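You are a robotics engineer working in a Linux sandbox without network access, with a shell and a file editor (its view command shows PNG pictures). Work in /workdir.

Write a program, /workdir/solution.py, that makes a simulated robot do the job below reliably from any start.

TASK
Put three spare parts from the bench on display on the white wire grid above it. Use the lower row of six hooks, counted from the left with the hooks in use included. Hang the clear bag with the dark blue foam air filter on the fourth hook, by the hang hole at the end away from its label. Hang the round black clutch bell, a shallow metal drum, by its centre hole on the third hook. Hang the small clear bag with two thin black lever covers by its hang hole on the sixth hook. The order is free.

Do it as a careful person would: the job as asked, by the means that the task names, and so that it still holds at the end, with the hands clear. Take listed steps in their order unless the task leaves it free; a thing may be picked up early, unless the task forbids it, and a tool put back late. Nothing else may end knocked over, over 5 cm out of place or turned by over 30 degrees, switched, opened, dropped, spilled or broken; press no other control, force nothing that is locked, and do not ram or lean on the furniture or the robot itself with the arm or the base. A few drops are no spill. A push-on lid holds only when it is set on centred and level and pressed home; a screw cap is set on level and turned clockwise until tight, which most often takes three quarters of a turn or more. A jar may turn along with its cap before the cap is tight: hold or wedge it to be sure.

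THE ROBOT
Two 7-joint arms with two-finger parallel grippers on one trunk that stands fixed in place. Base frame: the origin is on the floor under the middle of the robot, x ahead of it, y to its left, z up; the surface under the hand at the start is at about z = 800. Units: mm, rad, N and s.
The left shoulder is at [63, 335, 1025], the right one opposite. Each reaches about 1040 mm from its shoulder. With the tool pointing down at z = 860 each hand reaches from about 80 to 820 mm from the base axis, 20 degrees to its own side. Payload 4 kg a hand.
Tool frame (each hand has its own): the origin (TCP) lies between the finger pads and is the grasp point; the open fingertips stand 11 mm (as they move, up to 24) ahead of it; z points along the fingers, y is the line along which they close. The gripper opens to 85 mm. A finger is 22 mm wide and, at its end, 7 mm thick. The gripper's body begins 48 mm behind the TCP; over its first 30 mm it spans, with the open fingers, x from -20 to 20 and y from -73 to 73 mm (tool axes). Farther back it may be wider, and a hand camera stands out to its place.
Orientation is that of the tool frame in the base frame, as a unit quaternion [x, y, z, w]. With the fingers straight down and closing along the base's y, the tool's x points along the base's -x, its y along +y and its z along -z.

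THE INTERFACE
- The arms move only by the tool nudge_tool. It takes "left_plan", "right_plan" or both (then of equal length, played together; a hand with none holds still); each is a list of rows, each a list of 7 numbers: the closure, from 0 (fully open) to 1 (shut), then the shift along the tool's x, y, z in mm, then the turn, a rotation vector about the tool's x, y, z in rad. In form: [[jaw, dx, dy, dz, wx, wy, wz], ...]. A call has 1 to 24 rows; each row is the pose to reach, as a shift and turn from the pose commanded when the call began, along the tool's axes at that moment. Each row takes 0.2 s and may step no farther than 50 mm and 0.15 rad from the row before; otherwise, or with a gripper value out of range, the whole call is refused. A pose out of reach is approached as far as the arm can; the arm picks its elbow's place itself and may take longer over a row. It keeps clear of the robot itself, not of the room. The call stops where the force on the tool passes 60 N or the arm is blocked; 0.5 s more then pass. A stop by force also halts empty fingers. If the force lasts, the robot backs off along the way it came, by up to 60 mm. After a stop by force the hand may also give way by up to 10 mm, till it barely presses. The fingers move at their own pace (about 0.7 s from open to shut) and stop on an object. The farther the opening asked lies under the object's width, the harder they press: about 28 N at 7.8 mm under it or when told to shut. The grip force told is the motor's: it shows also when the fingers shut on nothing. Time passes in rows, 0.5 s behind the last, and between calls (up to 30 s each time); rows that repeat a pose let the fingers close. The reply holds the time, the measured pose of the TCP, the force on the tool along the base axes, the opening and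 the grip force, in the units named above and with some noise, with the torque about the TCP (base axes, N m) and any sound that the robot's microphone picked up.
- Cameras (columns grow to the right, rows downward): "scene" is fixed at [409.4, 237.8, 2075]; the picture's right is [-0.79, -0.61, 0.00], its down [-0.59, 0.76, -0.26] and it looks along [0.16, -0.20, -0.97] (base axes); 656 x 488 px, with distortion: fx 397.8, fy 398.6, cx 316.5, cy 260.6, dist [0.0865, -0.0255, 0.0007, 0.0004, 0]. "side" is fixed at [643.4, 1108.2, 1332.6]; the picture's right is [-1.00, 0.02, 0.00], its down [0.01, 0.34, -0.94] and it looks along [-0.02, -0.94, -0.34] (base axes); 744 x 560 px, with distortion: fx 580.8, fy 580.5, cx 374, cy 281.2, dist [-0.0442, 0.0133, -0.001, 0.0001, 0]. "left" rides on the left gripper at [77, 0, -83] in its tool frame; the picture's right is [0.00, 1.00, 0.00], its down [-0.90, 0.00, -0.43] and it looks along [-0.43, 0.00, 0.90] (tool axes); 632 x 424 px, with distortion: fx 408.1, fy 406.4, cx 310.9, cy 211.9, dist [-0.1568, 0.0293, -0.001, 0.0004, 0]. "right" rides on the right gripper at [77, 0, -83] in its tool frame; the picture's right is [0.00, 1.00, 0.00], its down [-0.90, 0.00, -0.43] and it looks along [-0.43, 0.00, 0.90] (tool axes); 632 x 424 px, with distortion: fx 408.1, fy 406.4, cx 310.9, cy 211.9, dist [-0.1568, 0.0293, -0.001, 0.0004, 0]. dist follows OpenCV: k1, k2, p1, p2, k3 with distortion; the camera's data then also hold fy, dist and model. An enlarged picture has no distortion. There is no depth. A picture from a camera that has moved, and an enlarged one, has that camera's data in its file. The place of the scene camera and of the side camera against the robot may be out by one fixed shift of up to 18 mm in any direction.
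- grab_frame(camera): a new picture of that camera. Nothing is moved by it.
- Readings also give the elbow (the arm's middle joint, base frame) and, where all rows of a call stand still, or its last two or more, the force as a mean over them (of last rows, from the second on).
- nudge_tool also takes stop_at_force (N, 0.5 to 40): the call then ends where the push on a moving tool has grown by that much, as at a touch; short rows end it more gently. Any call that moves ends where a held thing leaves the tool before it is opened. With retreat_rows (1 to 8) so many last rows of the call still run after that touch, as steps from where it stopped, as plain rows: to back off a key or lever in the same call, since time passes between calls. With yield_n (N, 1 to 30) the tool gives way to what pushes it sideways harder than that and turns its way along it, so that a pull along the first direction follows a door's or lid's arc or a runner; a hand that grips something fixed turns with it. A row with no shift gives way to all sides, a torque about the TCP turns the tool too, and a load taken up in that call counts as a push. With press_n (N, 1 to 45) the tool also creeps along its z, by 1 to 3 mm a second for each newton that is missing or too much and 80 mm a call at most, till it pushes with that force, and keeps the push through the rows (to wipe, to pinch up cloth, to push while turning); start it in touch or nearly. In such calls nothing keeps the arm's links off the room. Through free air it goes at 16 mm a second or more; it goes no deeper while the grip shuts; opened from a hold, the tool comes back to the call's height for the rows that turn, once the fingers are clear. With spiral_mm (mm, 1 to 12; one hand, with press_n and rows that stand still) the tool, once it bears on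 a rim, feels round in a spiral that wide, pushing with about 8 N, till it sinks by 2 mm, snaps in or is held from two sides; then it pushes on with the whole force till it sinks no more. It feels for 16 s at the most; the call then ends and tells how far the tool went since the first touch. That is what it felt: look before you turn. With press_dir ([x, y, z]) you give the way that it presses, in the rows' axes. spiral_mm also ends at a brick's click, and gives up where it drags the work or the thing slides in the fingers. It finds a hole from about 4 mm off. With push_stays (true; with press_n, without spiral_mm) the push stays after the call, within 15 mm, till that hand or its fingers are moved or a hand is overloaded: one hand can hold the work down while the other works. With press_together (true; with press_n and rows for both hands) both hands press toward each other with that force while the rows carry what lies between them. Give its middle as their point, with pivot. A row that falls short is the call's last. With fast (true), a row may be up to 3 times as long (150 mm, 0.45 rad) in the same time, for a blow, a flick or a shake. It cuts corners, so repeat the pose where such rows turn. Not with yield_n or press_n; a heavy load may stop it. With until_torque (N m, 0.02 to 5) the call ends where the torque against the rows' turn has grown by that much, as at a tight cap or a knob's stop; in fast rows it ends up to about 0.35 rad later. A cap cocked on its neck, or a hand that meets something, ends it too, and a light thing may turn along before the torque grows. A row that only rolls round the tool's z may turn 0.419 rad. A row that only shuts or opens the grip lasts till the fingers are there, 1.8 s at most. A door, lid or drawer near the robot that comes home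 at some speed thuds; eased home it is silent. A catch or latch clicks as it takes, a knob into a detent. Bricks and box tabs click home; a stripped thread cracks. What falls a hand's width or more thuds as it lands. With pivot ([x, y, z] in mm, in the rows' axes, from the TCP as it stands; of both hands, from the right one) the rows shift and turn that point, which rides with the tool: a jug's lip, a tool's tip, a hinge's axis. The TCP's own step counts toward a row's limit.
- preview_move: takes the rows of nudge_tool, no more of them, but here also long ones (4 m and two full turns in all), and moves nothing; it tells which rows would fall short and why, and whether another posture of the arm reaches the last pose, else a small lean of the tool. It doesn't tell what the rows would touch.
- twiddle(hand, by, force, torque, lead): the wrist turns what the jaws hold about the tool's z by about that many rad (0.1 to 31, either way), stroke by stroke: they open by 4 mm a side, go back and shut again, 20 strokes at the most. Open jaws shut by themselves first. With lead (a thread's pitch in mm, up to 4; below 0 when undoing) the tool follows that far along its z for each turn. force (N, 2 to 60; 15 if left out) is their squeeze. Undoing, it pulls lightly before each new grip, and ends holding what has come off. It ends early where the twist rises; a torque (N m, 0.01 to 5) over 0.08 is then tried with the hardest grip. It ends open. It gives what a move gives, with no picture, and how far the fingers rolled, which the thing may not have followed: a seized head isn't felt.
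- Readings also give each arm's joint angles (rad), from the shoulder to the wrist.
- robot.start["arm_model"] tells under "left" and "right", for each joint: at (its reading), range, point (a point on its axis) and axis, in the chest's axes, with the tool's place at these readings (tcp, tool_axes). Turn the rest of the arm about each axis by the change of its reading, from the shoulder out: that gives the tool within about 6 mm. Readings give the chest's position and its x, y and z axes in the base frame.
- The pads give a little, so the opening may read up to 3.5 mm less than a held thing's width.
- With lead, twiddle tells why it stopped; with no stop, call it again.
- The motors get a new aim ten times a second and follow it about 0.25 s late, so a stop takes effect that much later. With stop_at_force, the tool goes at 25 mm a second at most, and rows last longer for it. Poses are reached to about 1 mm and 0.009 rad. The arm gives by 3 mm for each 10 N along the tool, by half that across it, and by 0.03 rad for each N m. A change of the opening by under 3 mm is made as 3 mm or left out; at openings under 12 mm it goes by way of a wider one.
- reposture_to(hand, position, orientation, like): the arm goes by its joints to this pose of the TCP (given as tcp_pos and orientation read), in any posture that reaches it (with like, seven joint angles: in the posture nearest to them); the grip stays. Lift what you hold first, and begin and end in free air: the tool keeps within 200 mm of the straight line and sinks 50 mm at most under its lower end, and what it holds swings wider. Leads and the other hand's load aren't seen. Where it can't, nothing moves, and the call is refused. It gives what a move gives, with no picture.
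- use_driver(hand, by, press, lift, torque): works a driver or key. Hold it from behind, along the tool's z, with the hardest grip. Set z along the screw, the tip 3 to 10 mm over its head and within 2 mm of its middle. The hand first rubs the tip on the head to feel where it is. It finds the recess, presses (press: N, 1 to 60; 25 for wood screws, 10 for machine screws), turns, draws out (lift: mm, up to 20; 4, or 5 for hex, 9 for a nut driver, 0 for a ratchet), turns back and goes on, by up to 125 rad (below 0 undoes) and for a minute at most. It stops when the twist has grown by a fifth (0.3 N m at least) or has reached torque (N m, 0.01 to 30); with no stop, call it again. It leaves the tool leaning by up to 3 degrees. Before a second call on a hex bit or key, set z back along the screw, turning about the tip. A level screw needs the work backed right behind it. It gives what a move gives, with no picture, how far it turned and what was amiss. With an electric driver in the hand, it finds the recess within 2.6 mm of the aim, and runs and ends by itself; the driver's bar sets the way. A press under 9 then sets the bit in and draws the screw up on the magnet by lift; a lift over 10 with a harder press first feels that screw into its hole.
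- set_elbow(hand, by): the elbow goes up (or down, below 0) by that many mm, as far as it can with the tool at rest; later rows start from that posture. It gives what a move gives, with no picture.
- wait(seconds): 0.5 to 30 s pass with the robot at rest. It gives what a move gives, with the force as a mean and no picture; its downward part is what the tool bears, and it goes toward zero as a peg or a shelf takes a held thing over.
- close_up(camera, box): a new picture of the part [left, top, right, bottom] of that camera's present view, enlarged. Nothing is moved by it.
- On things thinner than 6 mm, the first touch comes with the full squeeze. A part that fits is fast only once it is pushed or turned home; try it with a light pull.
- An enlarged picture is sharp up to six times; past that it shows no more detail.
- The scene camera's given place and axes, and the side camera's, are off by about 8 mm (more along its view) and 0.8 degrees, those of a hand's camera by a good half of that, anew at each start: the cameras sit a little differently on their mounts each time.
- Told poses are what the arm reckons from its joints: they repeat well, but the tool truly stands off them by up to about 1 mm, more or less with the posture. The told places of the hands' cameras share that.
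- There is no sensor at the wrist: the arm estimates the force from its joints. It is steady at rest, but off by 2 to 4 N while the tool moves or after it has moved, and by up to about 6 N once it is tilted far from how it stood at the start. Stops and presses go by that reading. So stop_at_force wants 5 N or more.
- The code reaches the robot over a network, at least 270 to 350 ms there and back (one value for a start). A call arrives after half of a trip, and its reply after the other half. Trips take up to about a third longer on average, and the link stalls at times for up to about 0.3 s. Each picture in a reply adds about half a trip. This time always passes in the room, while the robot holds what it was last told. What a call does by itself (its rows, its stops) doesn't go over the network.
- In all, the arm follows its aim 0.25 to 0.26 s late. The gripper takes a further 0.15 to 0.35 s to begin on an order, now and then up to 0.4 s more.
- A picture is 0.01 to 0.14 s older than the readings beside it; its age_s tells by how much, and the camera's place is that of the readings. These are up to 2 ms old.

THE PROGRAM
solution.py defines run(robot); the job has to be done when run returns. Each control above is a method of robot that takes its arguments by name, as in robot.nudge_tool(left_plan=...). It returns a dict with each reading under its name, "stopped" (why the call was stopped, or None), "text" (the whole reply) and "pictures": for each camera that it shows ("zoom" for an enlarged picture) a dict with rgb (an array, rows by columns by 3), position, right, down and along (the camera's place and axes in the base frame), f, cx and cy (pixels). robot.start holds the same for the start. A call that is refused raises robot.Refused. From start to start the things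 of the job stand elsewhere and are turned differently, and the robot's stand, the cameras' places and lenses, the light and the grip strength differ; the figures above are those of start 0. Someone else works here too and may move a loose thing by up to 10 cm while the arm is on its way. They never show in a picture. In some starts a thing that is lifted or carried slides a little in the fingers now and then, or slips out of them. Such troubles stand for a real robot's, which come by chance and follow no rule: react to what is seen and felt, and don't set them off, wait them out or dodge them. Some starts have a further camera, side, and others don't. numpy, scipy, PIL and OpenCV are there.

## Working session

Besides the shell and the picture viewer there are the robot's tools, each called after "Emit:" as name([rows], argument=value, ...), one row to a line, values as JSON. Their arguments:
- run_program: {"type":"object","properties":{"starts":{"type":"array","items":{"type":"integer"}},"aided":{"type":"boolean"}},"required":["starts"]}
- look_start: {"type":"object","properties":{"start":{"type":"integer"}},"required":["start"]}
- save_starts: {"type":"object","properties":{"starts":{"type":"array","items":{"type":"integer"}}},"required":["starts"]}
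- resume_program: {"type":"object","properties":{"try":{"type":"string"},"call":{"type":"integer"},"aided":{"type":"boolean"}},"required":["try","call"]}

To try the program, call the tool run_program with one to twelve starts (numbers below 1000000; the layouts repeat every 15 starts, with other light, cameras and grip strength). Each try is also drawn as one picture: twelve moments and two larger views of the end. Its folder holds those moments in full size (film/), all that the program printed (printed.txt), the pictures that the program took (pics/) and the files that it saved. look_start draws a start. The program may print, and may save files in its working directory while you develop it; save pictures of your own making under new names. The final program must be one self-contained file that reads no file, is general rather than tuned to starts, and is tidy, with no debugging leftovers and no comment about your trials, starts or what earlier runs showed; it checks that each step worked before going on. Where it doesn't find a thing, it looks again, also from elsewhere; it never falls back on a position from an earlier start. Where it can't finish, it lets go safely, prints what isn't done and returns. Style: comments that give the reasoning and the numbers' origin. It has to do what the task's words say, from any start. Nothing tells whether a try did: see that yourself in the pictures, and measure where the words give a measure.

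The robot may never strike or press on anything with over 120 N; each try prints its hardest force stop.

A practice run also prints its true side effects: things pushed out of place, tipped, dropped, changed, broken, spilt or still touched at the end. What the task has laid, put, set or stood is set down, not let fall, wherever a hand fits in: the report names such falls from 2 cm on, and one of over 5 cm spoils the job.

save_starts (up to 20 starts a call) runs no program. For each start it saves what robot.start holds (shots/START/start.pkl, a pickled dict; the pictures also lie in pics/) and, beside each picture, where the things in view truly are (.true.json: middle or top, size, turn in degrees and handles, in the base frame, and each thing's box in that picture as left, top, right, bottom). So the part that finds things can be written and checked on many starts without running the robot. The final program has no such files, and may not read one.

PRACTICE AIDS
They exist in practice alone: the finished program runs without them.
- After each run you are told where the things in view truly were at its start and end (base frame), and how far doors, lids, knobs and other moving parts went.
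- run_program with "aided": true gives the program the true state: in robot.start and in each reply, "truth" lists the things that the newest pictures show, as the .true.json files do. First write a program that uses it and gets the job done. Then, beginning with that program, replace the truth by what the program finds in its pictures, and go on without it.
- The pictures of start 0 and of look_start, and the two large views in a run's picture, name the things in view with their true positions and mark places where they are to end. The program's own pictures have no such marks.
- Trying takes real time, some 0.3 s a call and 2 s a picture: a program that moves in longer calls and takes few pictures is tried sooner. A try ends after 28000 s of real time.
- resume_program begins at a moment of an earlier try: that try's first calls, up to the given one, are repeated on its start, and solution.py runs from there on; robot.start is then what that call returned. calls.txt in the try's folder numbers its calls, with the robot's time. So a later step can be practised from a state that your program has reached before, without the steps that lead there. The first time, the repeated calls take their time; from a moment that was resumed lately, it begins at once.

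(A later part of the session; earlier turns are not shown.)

```bash
cd /workdir; awk '/= draw_nearer/{n++} n>=4' runs/035_start212/log.txt | awk '/^ *fit /{ if ($0 !~ /share 0.[6789]/) next } {print}' | cut -c1-190 | head -60
```

```text
 = draw_nearer None TRUE [783.0, -85.0, 814.0] yaw 244.0 tilt 11 cpu 0.0
  . r t 556.5 [ 792.4 -130.9  873.2] e [ 0.  -0.3  0.7] F [2.5, -1.1, -1.2] w 51.8 q 0.07 0.98 -0.45 1.02 0.48 0.78 -0.19  
  . r t 559.1 [ 752.4 -144.7 1003.9] e [ 0.2  0.9 -0.4] F [2.0, -2.0, -0.3] w 51.8 q 0.01 0.78 -0.53 1.02 0.44 0.99 -0.16  
  . r t 561.7 [ 752.4 -144.7 1003.9] e [-0.3 -0.2 -0.2] F [2.1, -2.1, 0.2] w 85.3 q 0.01 0.78 -0.53 1.02 0.43 0.99 -0.16  
 = let_go None TRUE [783.0, -85.0, 814.0] yaw 244.0 tilt 11 cpu 0.0
  . r t 565.1 [ 720.  -144.9 1100. ] e [ 0.4 -0.1  0.5] F [4.4, -3.6, -1.4] w 85.3 q -0.18 0.70 -1.11 1.28 1.20 1.09 -1.02  
   pic v089_Covers_spot
   fit Covers [783.8 -86.4 808.4][-0.7  1.7 64.2] share 0.69 moved [-1.   0.8  0.4][ 0.2  1.7 -0.8]
   fit Covers [784.6 -85.1 810.8][  -1.     2.3 -115.8] share 0.76 moved [ 1.  -0.5  2.8][-2.1  0.3 -0.8]
   fit Covers [784.  -85.6 817.3][ -10.7   11.8 -115.5] share 0.79 moved [ 3.5 -0.5  1.1][-1.5  9.8  3.1]
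   fit Covers [782.1 -87.8 828.6][ 7.4 26.  59.1] share 0.61 moved [-5.1 -0.4 -1. ][ 8.3 -6.8  2.2]
   fit Covers [784.4 -83.6 828.7][ -28.1   12.5 -117.1] share 0.62 moved [5.3 0.2 1.1][-10.3   9.6   3.3]
   fit Covers [781.1 -88.3 837.8][10.  29.2 57.9] share 0.60 moved [ 0.3 -0.8 -2.9][12.1 -5.3  2.1]
   fit Covers [782.8 -85.1 840.6][ -33.7   16.  -117.3] share 0.64 moved [0.5 0.2 1.2][-15.2   7.1   2.9]
   fit Covers [ 707.7 -451.7  810.5][-0.1 -0.1 87.4] share 0.72 moved [-2.6 -5.5  2.5][-0.1  0.   2.4]
   fit Covers [ 708.  -447.5  811.4][  0.3   0.1 -93.1] share 0.76 moved [0.6 8.5 3.4][ 0.1  0.2 -4.1]
   fit Covers [ 707.9 -440.7  821.6][ 5.5 -8.  87.6] share 0.78 moved [-0.9 -0.2  5.3][-0.9  3.3  3. ]
   fit Covers [ 708.2 -427.2  831.6][ 14.1 -17.7  87.5] share 0.78 moved [ 2.4 -1.3  4.9][-1.7  3.7 -2.1]
   fit Covers [ 708.9 -419.8  834. ][ 19.   17.9 -90.1] share 0.74 moved [0.3 0.2 4.1][ 0.1 -0.5 -1. ]
   fit Covers [ 708.6 -420.4  848.9][  9.2 -13.   89.6] share 0.71 moved [ 3.8 -1.1  9.3][-1.4  9.9 -0.4]
   fit Covers [ 708.9 -413.4  843.3][ 19.5  18.2 -89.7] share 0.71 moved [1.1 1.  1.4][ 0.3 -0.  -0.6]
   pic v090_Covers_spot
   fit Covers [784.2 -85.5 812.4][  -4.6    7.8 -115.7] share 0.78 moved [ 0.5 -0.3  1.6][-5.5 -0.1 -0.1]
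   fit Covers [784.  -85.6 813.6][  -7.     9.5 -115.6] share 0.78 moved [-0.8  1.5 -5. ][ 4.2 -1.  -0.3]
   fit Covers [783.3 -85.9 825. ][  -4.5   21.  -113.5] share 0.60 moved [ 0.5  2.6 -7.1][ -2.7 -17.3  -7.2]
  = spot ([784.2 -85.5 812.4][  -4.6    7.8 -115.7], 0.783) TRUE [783.0, -85.0, 814.0] yaw 244.0 tilt 11 cpu 4.7
 = search [784.2 -85.5 812.4][  -4.6    7.8 -115.7] TRUE [783.0, -85.0, 814.0] yaw 244.0 tilt 11 cpu 4.7
  = choose_grasp [ 0.1 -0.  24.2][  -0. -150.   -0.] TRUE [783.0, -85.0, 814.0] yaw 244.0 tilt 11 cpu 0.0
  . r t 577.5 [ 767.6 -170.1  977.7] e [-0.4  0.7  0. ] F [2.1, -1.0, 0.5] w 85.3 q -0.13 1.06 -0.61 0.57 0.02 1.38 0.94  
   pic v091_Covers_spot
  = spot (None, 0) TRUE [783.0, -85.0, 814.0] yaw 244.0 tilt 11 cpu 0.6
  EXC hover_over Trouble('it was no longer where it had been seen')
  . r t 580.3 [ 767.6 -170.1  977.7] e [-0.4  0.2  0.2] F [2.0, -1.1, 0.7] w 51.8 q -0.13 1.07 -0.61 0.56 0.02 1.40 0.95  
  . r t 582.0 [ 767.6 -170.1  977.7] e [-0.4  0.2  0.2] F [1.9, -0.9, 0.7] w 85.3 q -0.13 1.07 -0.61 0.56 0.02 1.40 0.95  
 = let_go None TRUE [783.0, -85.0, 814.0] yaw 244.0 tilt 11 cpu 0.0
  . r t 588.6 [ 720.  -169.9 1100. ] e [ 0.5 -0.2  0. ] F [3.4, -2.8, -0.7] w 85.3 q -0.25 0.69 -1.14 1.31 1.19 1.07 -0.99  
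   pic v092_Covers_spot
   fit Covers [783.8 -86.8 808.9][-0.7  1.6 65.1] share 0.64 moved [-0.5  0.4  0.9][0.3 1.6 0.1]
   fit Covers [784.7 -84.9 810.2][  -0.6    2.2 -115.9] share 0.77 moved [ 1.4 -0.3  2.2][-1.8  0.6 -0.9]
   fit Covers [782.2 -89.  823. ][ 9.3 17.8 62.6] share 0.64 moved [-2.7  1.9  6.3][ 4.8 -2.4  2.1]
   fit Covers [784.3 -85.5 815.7][  -9.4   10.8 -115.5] share 0.78 moved [ 3.3 -0.4  0.2][-0.2 10.2  3.1]
   fit Covers [782.  -89.1 824.3][ 8.6 18.4 62.5] share 0.64 moved [ 0.8 -0.4 -3.2][ 4.5 -1.7  1.9]
   fit Covers [784.2 -85.7 816.5][ -10.1   11.2 -115.5] share 0.78 moved [-3.4  2.2 -9.8][-0.8  9.9  3. ]
   fit Covers [784.1 -85.8 817.1][ -10.7   11.2 -115.6] share 0.77 moved [ -8.7   4.7 -20. ][-1.   9.5  3. ]
   pic v093_Covers_spot
   fit Covers [784.1 -85.6 811.7][  -4.     7.5 -115.7] share 0.78 moved [ 0.8 -0.3  1.6][-5.2 -0.  -0. ]
   fit Covers [784.  -85.7 813.2][  -6.5   10.1 -115.5] share 0.77 moved [-0.8  1.2 -4.8][ 3.8 -0.7 -0.1]
   fit Covers [784.  -85.8 813.3][  -6.6   10.1 -115.5] share 0.76 moved [ -3.6   4.6 -16.2][ 3.7 -0.7 -0.1]
  = spot ([784.1 -85.6 811.7][  -4.     7.5 -115.7], 0.776) TRUE [783.0, -85.0, 814.0] yaw 244.0 tilt 11 cpu 2.9
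 = search [784.1 -85.6 811.7][  -4.     7.5 -115.7] TRUE [783.0, -85.0, 814.0] yaw 244.0 tilt 11 cpu 2.9
  = choose_grasp [ 0.1 -0.  24.2][  -0. -150.   -0.] TRUE [783.0, -85.0, 814.0] yaw 244.0 tilt 11 cpu 0.0
  . r t 599.0 [ 765.9 -170.2  976.8] e [-0.1 -0.4 -0.1] F [1.1, -0.6, 0.5] w 85.3 q -0.14 1.05 -0.58 0.60 -0.01 1.36 0.96  
   pic v094_Covers_spot
  = spot (None, 0) TRUE [783.0, -85.0, 814.0] yaw 244.0 tilt 11 cpu 0.5
  EXC hover_over Trouble('it was no longer where it had been seen')
  . r t 601.8 [ 765.9 -170.2  976.8] e [-0.2 -0.3 -0.1] F [1.0, -0.7, 0.5] w 51.8 q -0.14 1.05 -0.58 0.60 -0.01 1.36 0.96  
  . r t 603.7 [ 765.9 -170.2  976.8] e [-0.2 -0.3 -0.1] F [1.0, -0.7, 0.5] w 85.3 q -0.14 1.05 -0.58 0.60 -0.01 1.36 0.96  
 = let_go None TRUE [783.0, -85.0, 814.0] yaw 244.0 tilt 11 cpu 0.0
  . r t 610.4 [ 720.  -170.5 1100. ] e [0.4 0.1 0.2] F [4.4, -2.4, -1.5] w 85.3 q -0.25 0.68 -1.13 1.31 1.18 1.06 -0.98  
   pic v095_Covers_spot
```

```bash
cd /workdir; ls; ls src dev; wc -l src/*.py; cat dev/mk.sh; cat dev/use.py
```

```text
dev
pics
runs
shots
solution.py
src
start0
dev:
ba.py
cal006.pkl
dbg.py
drop.py
drop2.py
drops.py
evalshare.py
evalspot.py
exp1.py
exp2.py
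exp3.py
exp4.py
exp5.py
fing.py
fk.py
hookshape.py
lg.sh
lib0.py
lib1.py
mk.sh
path.py
shape.py
shares.py
stats.py
sub.py
use.py
vis.py

src:
10_head.py
20_view.py
30_shapes.py
40_hooks.py
45_parts.py
50_arm.py
60_job.py
   77 src/10_head.py
  155 src/20_view.py
  176 src/30_shapes.py
   85 src/40_hooks.py
  219 src/45_parts.py
  145 src/50_arm.py
  415 src/60_job.py
 1272 total
cd /workdir && cat src/*.py dev/dbg.py > solution.py && python3 -c "import ast;ast.parse(open('solution.py').read())"
import glob, os, sys, time
exec(''.join(open(f).read() for f in sorted(glob.glob('/workdir/src/[1-4]*.py'))))
sys.path.insert(0,"/workdir/dev")
from vis import load, pk, montage, save, stretch
import pickle, json
np.set_printoptions(linewidth=200,suppress=True,precision=2)
def toolpose(r,h): return pose(r[h+'_tcp_pos'],Rotation.from_quat(r[h+'_orientation']).as_matrix())
NOM=pose([76.6,0,-83.1],Rotation.from_matrix(np.array([[0,1,0],[-.9037,0,-.4282],[-.4282,0,.9037]]).T).as_matrix())
_c={}
def mount(run,h):
    if (run,h) not in _c:
        ps=[p for p in pk(f'{run}/x*.pkl') if 'dist' in p and np.linalg.norm(p['position']-p['read'][h+'_tcp_pos'])<135 and p['rgb'].shape[0]==424]
        ms=np.array([inv(toolpose(p['read'],h))@told_pose(p) for p in ps])
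        told=pose(np.median(ms[:,:3,3],0),Rotation.from_matrix(ms[:,:3,:3]).mean().as_matrix())
        _c[run,h]=told,calibrate(load(f'{run}/pics/000_{h}.png'),told)[0]
    return _c[run,h]
def views(run,name,h):
    out=[]; told,true=mount(run,h)
    for p in pk(f'{run}/x*_{name}.pkl'):
        v=View(p,told_pose(p)@inv(told)@true); v.tool=told_pose(p)@inv(told); v.read=p['read']; v.opening=p['read'][h+'_width']; out.append(v)
    return out
def u8(a): return np.clip(a,0,255).astype(np.uint8)
def tpose(t): return pose(t['centre'],turn(Z*(t['yaw']+90)*DEG))
def tr(r,name): return [x for x in r['truth'] if x['name'].startswith(name)][0]
def dots(v,pts,S=2,col=(255,0,0),im=None,r=1):
    if im is None: im=cv2.resize(u8(v.rgb),None,fx=S,fy=S,interpolation=cv2.INTER_CUBIC)
    for u in np.reshape(pts,(-1,2)): cv2.circle(im,tuple(int(k) for k in (u+.5)*S),r,col,-1)
    return im
def vs(pattern):
    out=[]
    for f in sorted(glob.glob('/workdir/runs/'+pattern+'.pkl')):
        d=pickle.load(open(f,'rb'))
        if 'png' in d['picture']: d['picture']['rgb']=cv2.imdecode(d['picture']['png'],1)[...,::-1]
        v=View(d['picture'],d['camera']); v.tool=d['tool']; v.opening=d['opening']; v.read=d['read']; v.file=f[14:]; out.append(v)
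    return out
def in_tool(v):
    w=View(v.picture,inv(v.tool)@v.camera); w.tool=np.eye(4); w.opening=v.opening; w.file=v.file; w.read=v.read; return w
```

```bash
cd /workdir; cat src/10_head.py src/20_view.py src/30_shapes.py
```

```text
"""Hang three spare parts from the bench on the lower hooks of the wire grid.

Everything is seen with the hand cameras. Each is first calibrated against its
own fingers. Parts and hooks are then found by fitting their known shapes to
the pictures, and a hole is led along the measured wire of its hook.

Units are mm and rad. A pose is a 4x4 matrix.
"""
import math

import cv2
import numpy as np
from scipy.ndimage import gaussian_filter1d, map_coordinates, maximum_filter
from scipy.optimize import least_squares
from scipy.spatial.transform import Rotation

DEG = math.pi / 180
X, Y, Z = np.eye(3)
inv = np.linalg.inv


class Trouble(Exception):
    """A step did not work out."""


class OutOfReach(Trouble):
    """The hand cannot get to a part as it lies."""


# ------------------------------------------------------------------ geometry

def pose(position=(0, 0, 0), axes=np.eye(3)):
    matrix = np.eye(4)
    matrix[:3, :3], matrix[:3, 3] = axes, position
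    return matrix


def turn(rotvec):
    return Rotation.from_rotvec(rotvec).as_matrix()


def rotvec_of(matrix):
    return Rotation.from_matrix(matrix[:3, :3]).as_rotvec()


def twist(six):
    """The pose for a shift and a rotation vector."""
    return pose(six[:3], turn(six[3:]))


def place(matrix, points):
    return np.asarray(points, float) @ matrix[:3, :3].T + matrix[:3, 3]


def unit(vectors):
    vectors = np.asarray(vectors, float)
    return vectors / np.linalg.norm(vectors, axis=-1, keepdims=True)


def wrap(angle):
    return (angle + math.pi) % (2 * math.pi) - math.pi


def attitude(heading, pitch=0.0):
    """Tool axes: fingers down and the camera toward `heading`, then raised toward it by `pitch`."""
    return turn(Z * heading) @ turn(-Y * pitch) @ np.diag([1.0, -1.0, -1.0])


def heading_of(matrix):
    return math.atan2(matrix[1, 0], matrix[0, 0])


def gap(a, b):
    """Distance and angle between two poses."""
    return np.linalg.norm(a[:3, 3] - b[:3, 3]), np.linalg.norm(rotvec_of(inv(a) @ b))


# ------------------------------------------------------------------ pictures

def told_pose(picture):
    axes = np.column_stack([picture[key] for key in ("right", "down", "along")])
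    return pose(picture["position"], Rotation.from_matrix(axes).as_matrix())


class View:
    """A picture with its lens, the pose of its camera and that of the fingers in it."""

    def __init__(self, picture, camera, tool=np.eye(4), opening=85.0):
        self.picture, self.camera, self.tool, self.opening = picture, camera, tool, opening
        self.rgb = np.asarray(picture["rgb"], np.float32)
        self.grey = self.rgb.mean(axis=2)
        self.brightest = self.rgb.max(axis=2)
        self.focal = np.array([picture["f"], picture.get("fy", picture["f"])])
        self.middle = np.array([picture["cx"], picture["cy"]])
        self.dist = np.array(picture.get("dist", np.zeros(5)), float)
        self.size = np.array(self.grey.shape[::-1])

    @property
    def eye(self):
        return self.camera[:3, 3]

    def scale_at(self, point):
        """Pixels to the mm."""
        return self.focal[0] / np.linalg.norm(point - self.eye)

    def project(self, points):
        local = (np.asarray(points, float) - self.eye) @ self.camera[:3, :3]
        depth = np.maximum(local[..., 2], 1e-3)
        # The lens formula folds back far outside the picture, hence the clip.
        x, y = (np.clip(local[..., k] / depth, -1.5, 1.5) for k in (0, 1))
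        k1, k2, p1, p2, k3 = self.dist
        r2 = x * x + y * y
        gain = 1 + r2 * (k1 + r2 * (k2 + r2 * k3))
        bent = (x * gain + 2 * p1 * x * y + p2 * (r2 + 2 * x * x),
                y * gain + 2 * p2 * x * y + p1 * (r2 + 2 * y * y))
        return np.stack(bent, axis=-1) * self.focal + self.middle

    def inside(self, pixels, margin=3):
        return ((pixels >= margin) & (pixels <= self.size - 1 - margin)).all(axis=-1)

    def flatten(self, image, plane, xs, ys):
        """An image of this view laid onto a plane's x (rows) and y (columns), and where it is covered."""
        grid = np.stack(np.meshgrid(xs, ys, [0.0], indexing="ij"), axis=-1)[:, :, 0]
        pixels = self.project(place(plane, grid)).astype(np.float32)
        flat = cv2.remap(image, pixels, None, cv2.INTER_LINEAR, borderMode=cv2.BORDER_REPLICATE)
        return flat, self.inside(pixels)


def sample(image, pixels):
    return map_coordinates(image, [pixels[..., 1], pixels[..., 0]], order=1, mode="nearest")


class Outline:
    """Points on the lines of a shape, each with the line's direction and its brighter side."""

    def __init__(self, points, along, bright):
        self.points, self.along, self.bright = (np.asarray(a, float) for a in (points, along, bright))

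    @classmethod
    def line(cls, start, end, bright, count):
        return cls(np.linspace(start, end, count), [unit(np.subtract(end, start))] * count,
                   [bright] * count)

    @classmethod
    def join(cls, parts):
        return cls(*(np.vstack([getattr(part, key) for part in parts])
                     for key in ("points", "along", "bright")))

    def only(self, keep):
        return Outline(self.points[keep], self.along[keep], self.bright[keep])

    def mirrored(self):
        flip = np.array([1, -1, 1])
        return Outline.join([self, Outline(self.points * flip, self.along * flip, self.bright * flip)])

    def seen(self, view, where):
        """Pixels, with the directions along the line and across it, for the shape at `where`."""
        pixels = view.project(place(where, self.points))
        along = unit(view.project(place(where, self.points + 0.1 * self.along)) - pixels + 1e-12)
        across = along[:, ::-1] * [1, -1]
        side = view.project(place(where, self.points + 0.1 * self.bright)) - pixels
        return pixels, along, across * np.where((side * across).sum(axis=1) < 0, -1, 1)[:, None]


def profiles(image, pixels, along, across, offsets, spread=1.5):
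    """Brightness across a line at each of its points, averaged a little along it."""
    spots = (pixels[:, None, None] + offsets[None, :, None, None] * across[:, None, None]
             + np.linspace(-spread, spread, 4)[None, None, :, None] * along[:, None, None])
    return sample(image, spots).mean(axis=2)


def peaks(response, offsets):
    """Place of each row's greatest value, between the samples."""
    rows = np.arange(len(response))
    best = response[:, 1:-1].argmax(axis=1) + 1
    before, top, after = (response[rows, best + k] for k in (-1, 0, 1))
    shift = np.clip(0.5 * (before - after) / np.minimum(before - 2 * top + after, -1e-9), -1, 1)
    return offsets[best] + shift * (offsets[1] - offsets[0])


def find_steps(image, pixels, along, across, reach, either_way=False, fade=0.0):
    """Offset of the sharpest step from dark to bright within `reach` pixels.

    A step at the end of that reach counts less by the share `fade`.
    """
    offsets = np.arange(-reach - 3, reach + 3.01, 0.25)
    slope = gaussian_filter1d(profiles(image, pixels, along, across, offsets), 3.5, axis=1, order=1)
    if either_way:
        slope = np.maximum(slope, -0.6 * slope)
    slope *= 1 - fade * np.abs(offsets) / reach
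    return peaks(slope[:, 12:-12], offsets[12:-12])


# One open finger in the tool frame, measured in close pictures: the end and the far edge
# of its pad, its tip, the three borders of its light grey side and the back of its body.
FINGERS = Outline.join([
    Outline.line((-6, 42.5, 11), (6, 42.5, 11), -Y, 12),
    Outline.line((-10.75, 42.45, -22), (-10.75, 42.5, 4), -Y, 20),
    Outline.line((9.5, 43.5, 9.76), (9.5, 48.5, 9.76), X, 6),
    Outline.line((11, 49.1, -24), (11, 49.1, -2), -Y, 16),
    Outline.line((11, 44.0, -24), (11, 44.0, 6), Y, 16),
    Outline.line((11, 45, -26.35), (11, 48.5, -26.35), Z, 5),
    Outline.line((7.5, 55.5, -23), (7.5, 55.5, -15), Y, 8),
]).mirrored()


def calibrate(picture, told_mount):
    """The camera's true pose on the tool, from the open fingers; also the share of their edges met."""
    view = View(picture, told_mount)
    pixels, _, across = FINGERS.seen(view, np.eye(4))
    shade = cv2.GaussianBlur(np.log(view.grey + 15), (0, 0), 1.2)
    # The camera sits within some 12 mm sideways and 24 mm along its view of the told place.
    shifts = np.stack(np.meshgrid(*[np.arange(-12, 12.1, 0.75)] * 2, np.arange(-24, 25, 2.0)), -1)
    shifts = shifts.reshape(-1, 3)
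    spots = view.project(FINGERS.points[::2] - (shifts @ told_mount[:3, :3].T)[:, None])
    contrast = sample(shade, spots + 2.5 * across[::2]) - sample(shade, spots - 2.5 * across[::2])
    offset = np.r_[shifts[np.clip(contrast, -0.5, 0.5).mean(axis=1).argmax()], 0, 0, 0]
    for reach in (5, 3, 2):
        view.camera = told_mount @ twist(offset)
        pixels, along, across = FINGERS.seen(view, np.eye(4))
        found = pixels + across * find_steps(view.grey, pixels, along, across, reach)[:, None]

        def misfit(six):
            view.camera = told_mount @ twist(six)
            error = ((view.project(FINGERS.points) - found) * across).sum(axis=1)
            return np.r_[error / 0.25, six / [8, 8, 12, 0.01, 0.01, 0.01]]

        fit = least_squares(misfit, offset, loss="cauchy", x_scale=[1, 1, 1, 0.01, 0.01, 0.01])
        offset = fit.x
    return told_mount @ twist(offset), np.mean(np.abs(fit.fun[:-6]) < 2.5)


# ------------------------------------------------------------------ fitting the parts

def silhouette(corners, eye, spacing=2.0):
    """The outline of a convex solid as it is seen from `eye`."""
    centre = corners.mean(axis=0)
    ahead = unit(centre - eye)
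    right = unit(np.cross(ahead, np.eye(3)[np.abs(ahead).argmin()]))
    local = (corners - eye) @ np.column_stack([right, np.cross(ahead, right), ahead])
    flat = (1000 * local[:, :2] / local[:, 2:]).astype(np.float32)
    ring = corners[cv2.convexHull(flat, returnPoints=False).ravel()]
    sides = np.roll(ring, -1, axis=0) - ring
    lengths = np.linalg.norm(sides, axis=1)
    ends = np.cumsum(lengths)
    marks = np.arange(spacing / 2, ends[-1], spacing)
    k = np.searchsorted(ends, marks)
    along = sides[k] / lengths[k, None]
    points = ring[k] + along * (marks - ends[k] + lengths[k])[:, None]
    outward = unit(np.cross(along, points - eye))
    return Outline(points, along, outward * np.sign(((points - centre) * outward).sum(axis=1))[:, None])


def joint_outline(solids, eye, spacing=2.0):
    """The outline of several convex solids, without the lines where they overlap."""
    outlines, kept = [silhouette(solid, eye, spacing) for solid in solids], []
    for outline in outlines:
        hidden = np.zeros(len(outline.points), bool)
        for other in outlines:
            if other is not outline:
                beyond = ((outline.points[:, None] - other.points) * other.bright).sum(axis=2)
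                hidden |= (beyond < -0.03).all(axis=1)
        kept.append(outline.only(~hidden))
    return Outline.join(kept)


def circle(count):
    angles = np.linspace(0, 2 * math.pi, count, endpoint=False)
    return np.cos(angles), np.sin(angles)


def ball(centre, radius, count=600):
    """Points spread evenly over a sphere, along a golden-angle spiral."""
    k = np.arange(count) + 0.5
    z = 1 - 2 * k / count
    around = np.sqrt(1 - z * z)
    return centre + radius * np.column_stack([around * np.cos(2.399963 * k), around * np.sin(2.399963 * k), z])


def rounded_box(middle, half_sizes, radius):
    corner = ball(0, radius)
    return middle + corner + np.sign(corner) * (np.array(half_sizes) - radius)


def rod(y, sections):
    """A solid of revolution along x, from (x, radius) pairs."""
    cos, sin = circle(48)
    return np.vstack([np.column_stack([np.full(48, x), y + r * cos, r * sin]) for x, r in sections])


def behind_fingers(view, points):
    """Which points the fingers may hide: each is taken as a box a little larger than it is."""
    to_tool = inv(view.tool)
    eye, points = place(to_tool, view.eye), place(to_tool, points)
    # The fingers lie within 150 mm of the camera.
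    rays = unit(points - eye) * np.minimum(np.linalg.norm(points - eye, axis=1), 150)[:, None]
    path = eye + np.linspace(0.3, 0.99, 60)[:, None, None] * rays
    out = np.abs(path[..., 1]) - view.opening / 2
    tip = fingertip(view.opening)
    pad = (np.abs(path[..., 0]) < 12.5) & (out > -1.0) & (out < 15) & (path[..., 2] < tip + 1)
    link = (np.abs(path[..., 0]) < 21) & (out > -1.0) & (path[..., 2] < tip - 33)
    return (pad | link).any(axis=0)


def fingertip(opening):
    """How far the tips stand ahead of the TCP: they swing forward from 11 to 24 mm as they shut."""
    return 24 - 13 * (opening / 85) ** 2.5


class Shape:
    """Something of known form that is darker than what lies round it."""

    solids = []
    tolerance = 0.8         # how far its true outline may lie from the model's
    either_way = False      # whether its borders may be the brighter side, too

    def outline(self, eye):
        return joint_outline(self.solids, eye)

    def sharp(self, view):
        """The image for fitting. Plain brightness leaves a blurred edge in its place."""
        return view.brightest

    def shade(self, view, blur):
        """The image for searching. The logarithm evens out shadows and exposure."""
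        return cv2.GaussianBlur(np.log(np.maximum(self.sharp(view), 0) + 25), (0, 0), blur)

    def visible(self, view, where):
        outline = self.outline(place(inv(where), view.eye))
        points = place(where, outline.points)
        return outline.only(view.inside(view.project(points), 6) & ~behind_fingers(view, points))

    def best_shift(self, views, where, shifts, depth):
        """Of the given twists of `where`, the one with most contrast `depth` mm either side of the outline."""
        # Among equals the smallest twist wins.
        score, turns = -1e-4 * np.linalg.norm(shifts * [1, 1, 1, 50, 50, 50], axis=1), turn(shifts[:, 3:])
        for view in views:
            outline = self.visible(view, where)
            outline = outline.only(slice(None, None, 1 + len(outline.points) // 70))
            shade = self.shade(view, max(0.4 * depth * view.scale_at(where[:3, 3]), 0.7))
            outer, inner = (
                sample(shade, view.project(place(where, np.einsum(
                    "kij,nj->kni", turns, outline.points + side * outline.bright) + shifts[:, None, :3])))
                for side in (depth, -depth))
            score += capped(outer - inner).sum(axis=1) / max(len(outline.points), 1)
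        return where @ twist(shifts[score.argmax()])

    def fit(self, views, guess, spread, reaches=(8, 5, 3, 2)):
        """Pull the outline onto the edges in the views, looking `reaches` pixels far in turn.

        `spread` tells how far each of the six degrees of freedom may be from the guess.
        Returns the pose and how well it matches.
        """
        spread, offset = np.asarray(spread, float), np.zeros(6)
        for reach in reaches:
            where, matches = guess @ twist(offset), []
            for view in views:
                outline = self.visible(view, where)
                if len(outline.points) < 20:
                    return guess, 0.0
                pixels, along, across = outline.seen(view, where)
                steps = find_steps(self.sharp(view), pixels, along, across, reach, self.either_way)
                matches.append((view, outline.points, pixels + across * steps[:, None], across))

            def misfit(six):
                moved = guess @ twist(six)
                return np.concatenate([((view.project(place(moved, points)) - found) * across).sum(axis=1)
                                       for view, points, found, across in matches])

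            def cost(six):
                # Cauchy's loss for the edges, since creases and glints in the film give false ones.
                error = misfit(six) / (0.25 * reach)
                return np.r_[np.sign(error) * np.sqrt(np.log1p(error ** 2)), six / spread]

            offset = least_squares(cost, offset, x_scale=[1, 1, 1, 0.01, 0.01, 0.01], max_nfev=25).x
        where = guess @ twist(offset)
        return where, np.mean([self.match(view, where) for view in views])

    def match(self, view, where):
        """The share of the outline that lies on an edge with the darker side inward.

        Ends count as much as sides, since the long sides still fit where a bag has moved lengthwise.
        """
        outline = self.visible(view, where)
        if len(outline.points) < 20:
            return 0.0
        pixels, along, across = outline.seen(view, where)
        near = max(1.2, self.tolerance * view.scale_at(where[:3, 3]))
        # Far steps fade, or a grid wire just behind the outline would take its place.
        steps = find_steps(self.sharp(view), pixels, along, across, round(3 * near), self.either_way, 0.6)
        shade, aside = self.shade(view, 0.6 * near), 2 * near * across
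        met = (np.abs(steps) < near) & (sample(shade, pixels + aside) - sample(shade, pixels - aside) > 0.1)
        sides = np.rint(np.arctan2(outline.bright[:, 1], outline.bright[:, 0]) / (90 * DEG)) % 4
        return np.mean([met[sides == k].mean() for k in range(4) if (sides == k).sum() >= 5])


def capped(contrast):
    """With a cap, a whole faint outline counts for more than half of a strong one."""
    return np.clip(contrast, -0.3, 0.4)


def twists(**ranges):
    """All combinations of x, y, z, rx, ry and rz, each given as (lowest, highest, step)."""
    limits = [ranges.get(name, (0, 0, 1)) for name in ("x", "y", "z", "rx", "ry", "rz")]
    axes = [np.arange(low, high + step / 2, step) for low, high, step in limits]
    return np.stack(np.meshgrid(*axes, indexing="ij"), axis=-1).reshape(-1, 6).astype(float)
```

```bash
cd /workdir; cat src/40_hooks.py src/45_parts.py
```

```text
# ------------------------------------------------------------------ the hooks

# A hook as measured in close pictures. Its frame lies in the bend, with x along the level
# wire toward the wall. The stub rises to a small ball at TIP.
WIRE_RADIUS, WIRE_LENGTH = 1.7, 100.0
TIP = np.array([-9.55, 0.0, 9.2])
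WIRE = np.vstack([np.linspace(TIP, 0 * X, 28), np.linspace(0 * X, WIRE_LENGTH * X, 201)])
# The six hooks of a row sit on every third 50 mm mesh of the grid.
HOOK_PITCH, HOOKS_IN_ROW = 150.0, 6


def creaminess(view, blur):
    """The hooks are as bright as the wall and the grid, but a little more yellow."""
    red, green, blue = cv2.split(cv2.GaussianBlur(view.rgb, (0, 0), blur) + 1)
    return np.log((red + green) / (2 * blue))


class Hook(Shape):
    solids = [np.vstack([ball(0, WIRE_RADIUS), ball(WIRE_LENGTH * X, WIRE_RADIUS)]),
              np.vstack([ball(0, WIRE_RADIUS), ball(TIP, WIRE_RADIUS)]), ball(TIP, 1.85)]
    # Its borders are mostly darker than the wall, but brighter than the shadows on it.
    either_way, tolerance = True, 0.5

    def outline(self, eye):
        """Only the front, so that the stub has its weight against the wire."""
        outline = joint_outline(self.solids, eye, spacing=0.7)
        return outline.only(outline.points[:, 0] < 25)

    def shade(self, view, blur):
        # The step in creaminess is about 0.04; this brings it to the size of the parts' contrast.
        return -10 * creaminess(view, blur)


def wire_evidence(views, xs, ys, zs):
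    """For each height, depth and side, how much a level wire seems to begin there."""
    total, seen = np.zeros((2, len(zs), len(xs), len(ys)), np.float32)
    wire = np.arange(xs[0], xs[-1] + WIRE_LENGTH, xs[1] - xs[0])
    length, aside = len(wire) - len(xs), round(5 / (ys[1] - ys[0]))
    for view in views:
        cream = creaminess(view, 1.0)
        for k, z in enumerate(zs):
            flat, inside = view.flatten(cream, pose(z * Z), wire, ys)
            # A wire is creamier than what lies 5 mm to either side. The cap keeps print from winning.
            ridge = flat - np.maximum(np.roll(flat, aside, axis=1), np.roll(flat, -aside, axis=1))
            sums = np.cumsum(np.clip(ridge, -0.01, 0.025), axis=0)
            whole = inside[:-length] & inside[length:]
            total[k] += whole * (sums[length:] - sums[:-length]) / length
            seen[k] += whole
    return total / np.maximum(seen, 3)


def goods_under(views, bend):
    """Whether something coloured or dark hangs in front of the white wall under this place."""
    plane = pose(bend + WIRE_LENGTH * 0.7 * X, turn(-Y * 90 * DEG))
    shares = []
    for view in sorted(views, key=lambda view: abs(view.eye[1] - bend[1]))[:3]:
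        colour = np.log(cv2.GaussianBlur(view.rgb, (0, 0), 1.5) + 10)
        wall = np.median(colour[:view.size[1] // 2], axis=(0, 1))
        flat, inside = view.flatten(colour - wall, plane, np.arange(-70, -15, 2), np.arange(-25, 26, 2))
        # Shadows on the wall darken it by up to 0.5 and tint it by up to 0.1.
        tinted = np.ptp(flat, axis=2) > 0.13
        shares.append(np.mean(inside & (tinted | (flat.mean(axis=2) < -0.8))))
    return np.median(shares) > 0.35


def find_row(views, free):
    """Rough places of the lower row's bends, from the left, or None if the count does not come out.

    The wires give the line and the phase of the row. Along it, a hook counts where its wire
    shows or where goods hang, which may hide the wire. The hooks numbered `free` must be bare.
    """
    xs, ys, zs = np.arange(820, 1100, 8.0), np.arange(-675, 825, 1.5), np.arange(1000, 1280, 2.0)
    evidence = maximum_filter(wire_evidence(views, xs, ys, zs), size=(3, 1, 3))
    teeth = evidence.reshape(len(zs), len(xs), -1, round(HOOK_PITCH / (ys[1] - ys[0])))
    k, i, phase = np.unravel_index(np.maximum(teeth, 0).sum(axis=2).argmax(), teeth[:, :, 0].shape)
    bends = [np.array([xs[i], y, zs[k]]) for y in ys[phase::teeth.shape[3]][::-1]]
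    # A bare wire scores 0.007 to 0.018; wall, grid and shadows stay under 0.002.
    wires = teeth[k, i, ::-1, phase] > 0.0035
    goods = np.array([goods_under(views, bend) for bend in bends])
    rows = [bends[first:first + HOOKS_IN_ROW] for first in range(len(bends) - HOOKS_IN_ROW + 1)
            if (wires | goods)[first:first + HOOKS_IN_ROW].all()
            and all((wires & ~goods)[first + number - 1] for number in free)]
    return rows[0] if len(rows) == 1 else None


# ------------------------------------------------------------------ the parts

BENCH = 800.0
# From close by an outline matches to over 0.8 in its place, and to under 0.7 out of it.
# Where it is partly hidden or in shadow, less may have to do.
SURE, LIKELY = 0.73, 0.58


def corners(half_length, half_width):
    return np.array([[x, y, 0] for x in (-half_length, half_length) for y in (-half_width, half_width)])


def best_of(results):
    """Of poses, each with how well it matches, the best."""
    return max(results, key=lambda result: result[1], default=(None, 0.0))


class Part(Shape):
    """A part's frame lies in its middle, z up as it lies on the bench, x toward a bag's hang hole.

    All sizes were measured in close pictures. The bags keep their shape and their holes
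    hardly show, so a bag's pose is read from the dark goods in it.
    """

    name, hook, side = "", 0, ""
    rest = 8.0              # height of the frame above the bench
    rim = 0.0               # height of the outline in the frame
    hole = np.zeros(3)      # middle of the hole
    bore = 1.0              # half its length
    play = 2.0              # half its width, less the wire's radius
    floor = 1.2             # height of what the fingertips come down on
    spare = -0.5            # what the tips keep from it once they are shut
    extent = np.zeros(3)    # corners of all that is looked at
    core = (0.0, 0.0)       # x and y of a corner well inside the dark area
    grasp = 0.0             # x of the grasp
    width = 0.0             # what the opening reads on it
    gape = 85.0             # opening on the way down
    # The pitch at which it meets its hook. A bag's grip is only 7 mm deep, and the nearer upright
    # it is, the less of that a slide uses up. At 80 degrees the stub still has 1 mm of play.
    meet = 80 * DEG
    detour = 0.0            # how far to the left of its hook it is raised
    is_round = False

    def __init__(self):
        self.home = None        # a clear place where it has lain flat
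        self.last_near = None   # where the hand was after its last attempt on it

    def rightness(self, view, where):
        """What speaks for this way round, apart from the outline."""
        return 0.0

    def catch(self, away):
        """Where a fingertip goes to draw it against the way `away`: behind its nearer end.

        Just under the seam it catches the bag, but not a cloth that the bag lies on.
        """
        length, width, _ = self.extent.max(axis=0)
        border = [-math.copysign(0.7 * length, away[0]), math.copysign(width, away[1]), -1.0]
        return border + 18 * away / max(abs(away[1]), 0.5)

    def colour_fits(self, red, green, blue):
        """Black. Each colour is given as a share of the bench's, which takes out the light's cast."""
        return (red < 0.65) & (green > 0.85 * red) & (green < 1.45 * red)

    def candidates(self, view):
        """The poses on the bench at which the picture has the part's colour and most of its outline."""
        step, depth, margin, height = 2.5, 3.5, 36, BENCH + self.rest
        span = 1.1 * (view.eye[2] - BENCH) + margin * step
        middle = view.eye + view.camera[:3, 2] * (view.eye[2] - BENCH) / -view.camera[2, 2]
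        xs, ys = (np.arange(middle[k] - span, middle[k] + span, step) for k in (0, 1))
        shade = self.shade(view, max(1.5 * view.scale_at(middle), 0.7))
        flat, inside = view.flatten(shade, pose((height + self.rim) * Z), xs, ys)
        outline = self.outline(3000 * Z)
        outline = outline.only(np.linspace(0, len(outline.points) - 1, 44).astype(int))
        rows, columns = np.array(flat.shape) - 2 * margin
        headings = np.arange(0, 1 if self.is_round else 180, 4) * DEG
        scores = np.zeros((len(headings), rows, columns), np.float32)
        for score, heading in zip(scores, headings):
            outer, inner = (np.rint((outline.points + side * outline.bright) @ turn(Z * heading).T / step)
                            .astype(int)[:, :2] + margin for side in (depth, -depth))
            for (a, b), (c, d) in zip(outer, inner):
                score += capped(flat[a:a + rows, b:b + columns] - flat[c:c + rows, d:d + columns])
        best = scores.max(axis=0) * inside[margin:-margin, margin:-margin] / len(outline.points)
        best, found = cv2.GaussianBlur(best, (0, 0), 0.7), []
        # A whole outline scores 0.4 on the wood, a leaning one in the tray about half of that.
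        while len(found) < 3 and best.max() > 0.15:
            i, j = np.unravel_index(best.argmax(), best.shape)
            where = pose([xs[i + margin], ys[j + margin], height], turn(Z * headings[scores[:, i, j].argmax()]))
            if self.has_colour(view, where):
                found.append(where)
            cv2.circle(best, (int(j), int(i)), 8, 0, -1)
        return found

    def in_view(self, view, where):
        """Whether most of the outline is in the picture and clear of the fingers."""
        whole = self.outline(place(inv(where), view.eye))
        return len(self.visible(view, where).points) > 0.7 * len(whole.points)

    def has_colour(self, view, where):
        """Whether six patches of it have the right colour, save one that may glint."""
        patch = twists(x=(-3, 3, 1.5), y=(-3, 3, 1.5))[:, :3]
        centres = np.array([[[x * self.core[0], y * self.core[1], 0]] for x in (-1, 0, 1) for y in (-1, 1)])
        pixels = view.project(place(where, centres + patch))
        red, _, blue = channels = cv2.split(view.rgb + 3)
        # The wood has about 1.8 times as much red as blue.
        wood = np.abs(np.log(red / blue / 1.8)) < 0.45
        wood |= ~wood.any()
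        colours = [np.median(sample(channel, pixels), axis=1) / np.percentile(channel[wood], 70)
                   for channel in channels]
        return self.colour_fits(*colours).sum() >= 5

    def fit_lying(self, view, guess, give=1):
        """The pose near the guess, the right way round, and the share of the outline met."""
        results, spread = [], [3, 3, 3 * give, 0.02 * give, 0.02 * give, 0.05]
        for half_turn in (0,) if self.is_round else (0, math.pi):
            where = guess @ pose(axes=turn(Z * half_turn))
            shifts = twists(x=(-6, 6, 1.5), y=(-4.5, 4.5, 1.5), rz=(-3 * DEG, 3 * DEG, 1.5 * DEG))
            where = self.best_shift([view], where, shifts, depth=2.0)
            where, share = self.fit([view], where, spread, (6, 4, 3, 2))
            results.append((share + self.rightness(view, where), share, where))
        _, share, where = max(results, key=lambda result: result[0])
        return where, share

    def fit_fallen(self, view, guess):
        """The same for a part that may have come to lean on other things, which are up to 50 mm high."""
        result = self.fit_lying(view, guess)
        if result[1] > 0.85:
            return result
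        tilts = twists(x=(-9, 9, 3), y=(-6, 6, 2), rx=(-24 * DEG, 24 * DEG, 12 * DEG),
                       ry=(-36 * DEG, 36 * DEG, 12 * DEG), rz=(-6 * DEG, 6 * DEG, 6 * DEG))
        # Raised along the line of sight, it keeps its place in the picture.
        sight = view.eye - guess[:3, 3]
        guesses = [self.best_shift([view], pose(sight * rise / sight[2]) @ guess, tilts, 2.0) for rise in (8, 20, 32)]
        where, share = best_of([self.fit_lying(view, where, give=5) for where in guesses])
        # Free to lean, an outline fits other things better too, by about 0.1.
        return best_of([result, (where, share - 0.1)])

    def fit_held(self, view, guess):
        """The pose near the guess for a part that may have slid between the pads and pivoted on them."""
        results = []
        wide = twists(x=(-24, 8, 2), z=(-12, 8, 2), ry=(-16 * DEG, 16 * DEG, 4 * DEG))
        fine = twists(x=(-3, 3, 0.75), z=(-5, 5, 1), ry=(-6 * DEG, 6 * DEG, 2 * DEG))
        for where in (guess, self.best_shift([view], guess, wide, 1.5)):
            where = self.best_shift([view], where, fine, 0.6)
            results.append(self.fit([view], where, [3, 1, 3, 0.02, 0.08, 0.03], (4, 3, 2)))
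        return best_of(results)


class Filter(Part):
    name, hook, side = "the bag with the air filter", 4, "left"
    solids = [rounded_box([2, 0, 0], [65.9, 39.95, 7.55], 6.7)]
    rest, hole, extent, core = 8.4, np.array([98.5, 0, 0]), corners(100, 45), (45, 20)
    # As near the middle as leaves the hole, and with it the hook, in the camera's view.
    grasp, width = 28.0, 80.0

    def sharp(self, view):
        """The foam has about 50 more red and blue than green, even under the film's white glare."""
        red, green, blue = cv2.split(view.rgb)
        return red / 3 + 1.3 * (50 - (red + blue - 2 * green))

    def rightness(self, view, where):
        """The label, which is mostly white, lies beyond the foam at the end away from the hole."""
        # White is both bright and without colour: the label has 0.7 more of this than the wood.
        white = np.log((view.rgb.min(axis=2) + 10) ** 2 / (view.rgb.max(axis=2) + 10))
        ends = [view.flatten(white, where, sign * np.arange(70, 85), np.arange(-38, 39)) for sign in (-1, 1)]
        # An end that is out of the picture counts as midway between label and clear film.
        label, hole = (np.percentile(flat[inside], 60) if inside.mean() > 0.3 else np.median(white) + 0.4
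                       for flat, inside in ends)
        return 2 * (label - hole)

    def colour_fits(self, red, green, blue):
        """Dark blue: green is up to 1.3 times red in the foam, and over 1.6 in the ink pad and the tray."""
        return (blue > 1.45 * green) & (green < 1.47 * red)


class Covers(Part):
    name, hook, side = "the bag of lever covers", 6, "right"
    # The covers taper away from the hole, which tells the way round.
    solids = [rod(y, [(47.5, 8.0), (-42, 6.85), (-44.3, 6.05), (-46.6, 3.7)]) for y in (-12, 12)]
    hole, extent, core = np.array([60.6, 0, 0]), corners(55, 25), (28, 12)
    width, gape = 40.0, 52.0
    # Right under the way to its hook lies the cloth's loose hanger. The cloth itself is a safer ground.
    detour = 100.0


class Bell(Part):
    name, hook, side = "the clutch bell", 3, "left"
    rest, rim, extent, core = 12.0, 12.0, corners(45, 45), (22, 18)
    # It is held by its hub, with both fingers in the drum: the bore then lies free between them.
    hole, bore, play, floor = np.array([0, 0, -3.0]), 9.0, 4.5, -9.0
    # The hub sits 4 mm off the pads' middle, on the side that will be up, which leaves room to slide.
    grasp, width, gape, spare = -4.0, 21.3, 42.0, 1.0
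    # The long bore must lean about halfway between the stub (44 degrees) and the level wire.
    meet = 65 * DEG
    is_round = True

    def outline(self, eye):
        """The inner border of the rim, where the black inside meets the brighter edge."""
        cos, sin = circle(120)
        outward = np.column_stack([cos, sin, 0 * cos])
        return Outline(42.17 * outward + self.rim * Z, np.cross(Z, outward), outward)

    def catch(self, away):
        """Inside the drum, between the hub and the near wall."""
        return -22 * away

    def fit_held(self, view, guess):
        return Part.fit_held(BellBeforeWall(), view, guess)


class BellBeforeWall(Bell):
    def sharp(self, view):
        """Bright tones are pressed together, or the rim's outer border, 1.3 mm off, would win."""
        return view.brightest / (view.brightest + 15)

    def shade(self, view, blur):
        return cv2.GaussianBlur(self.sharp(view), (0, 0), blur)
```

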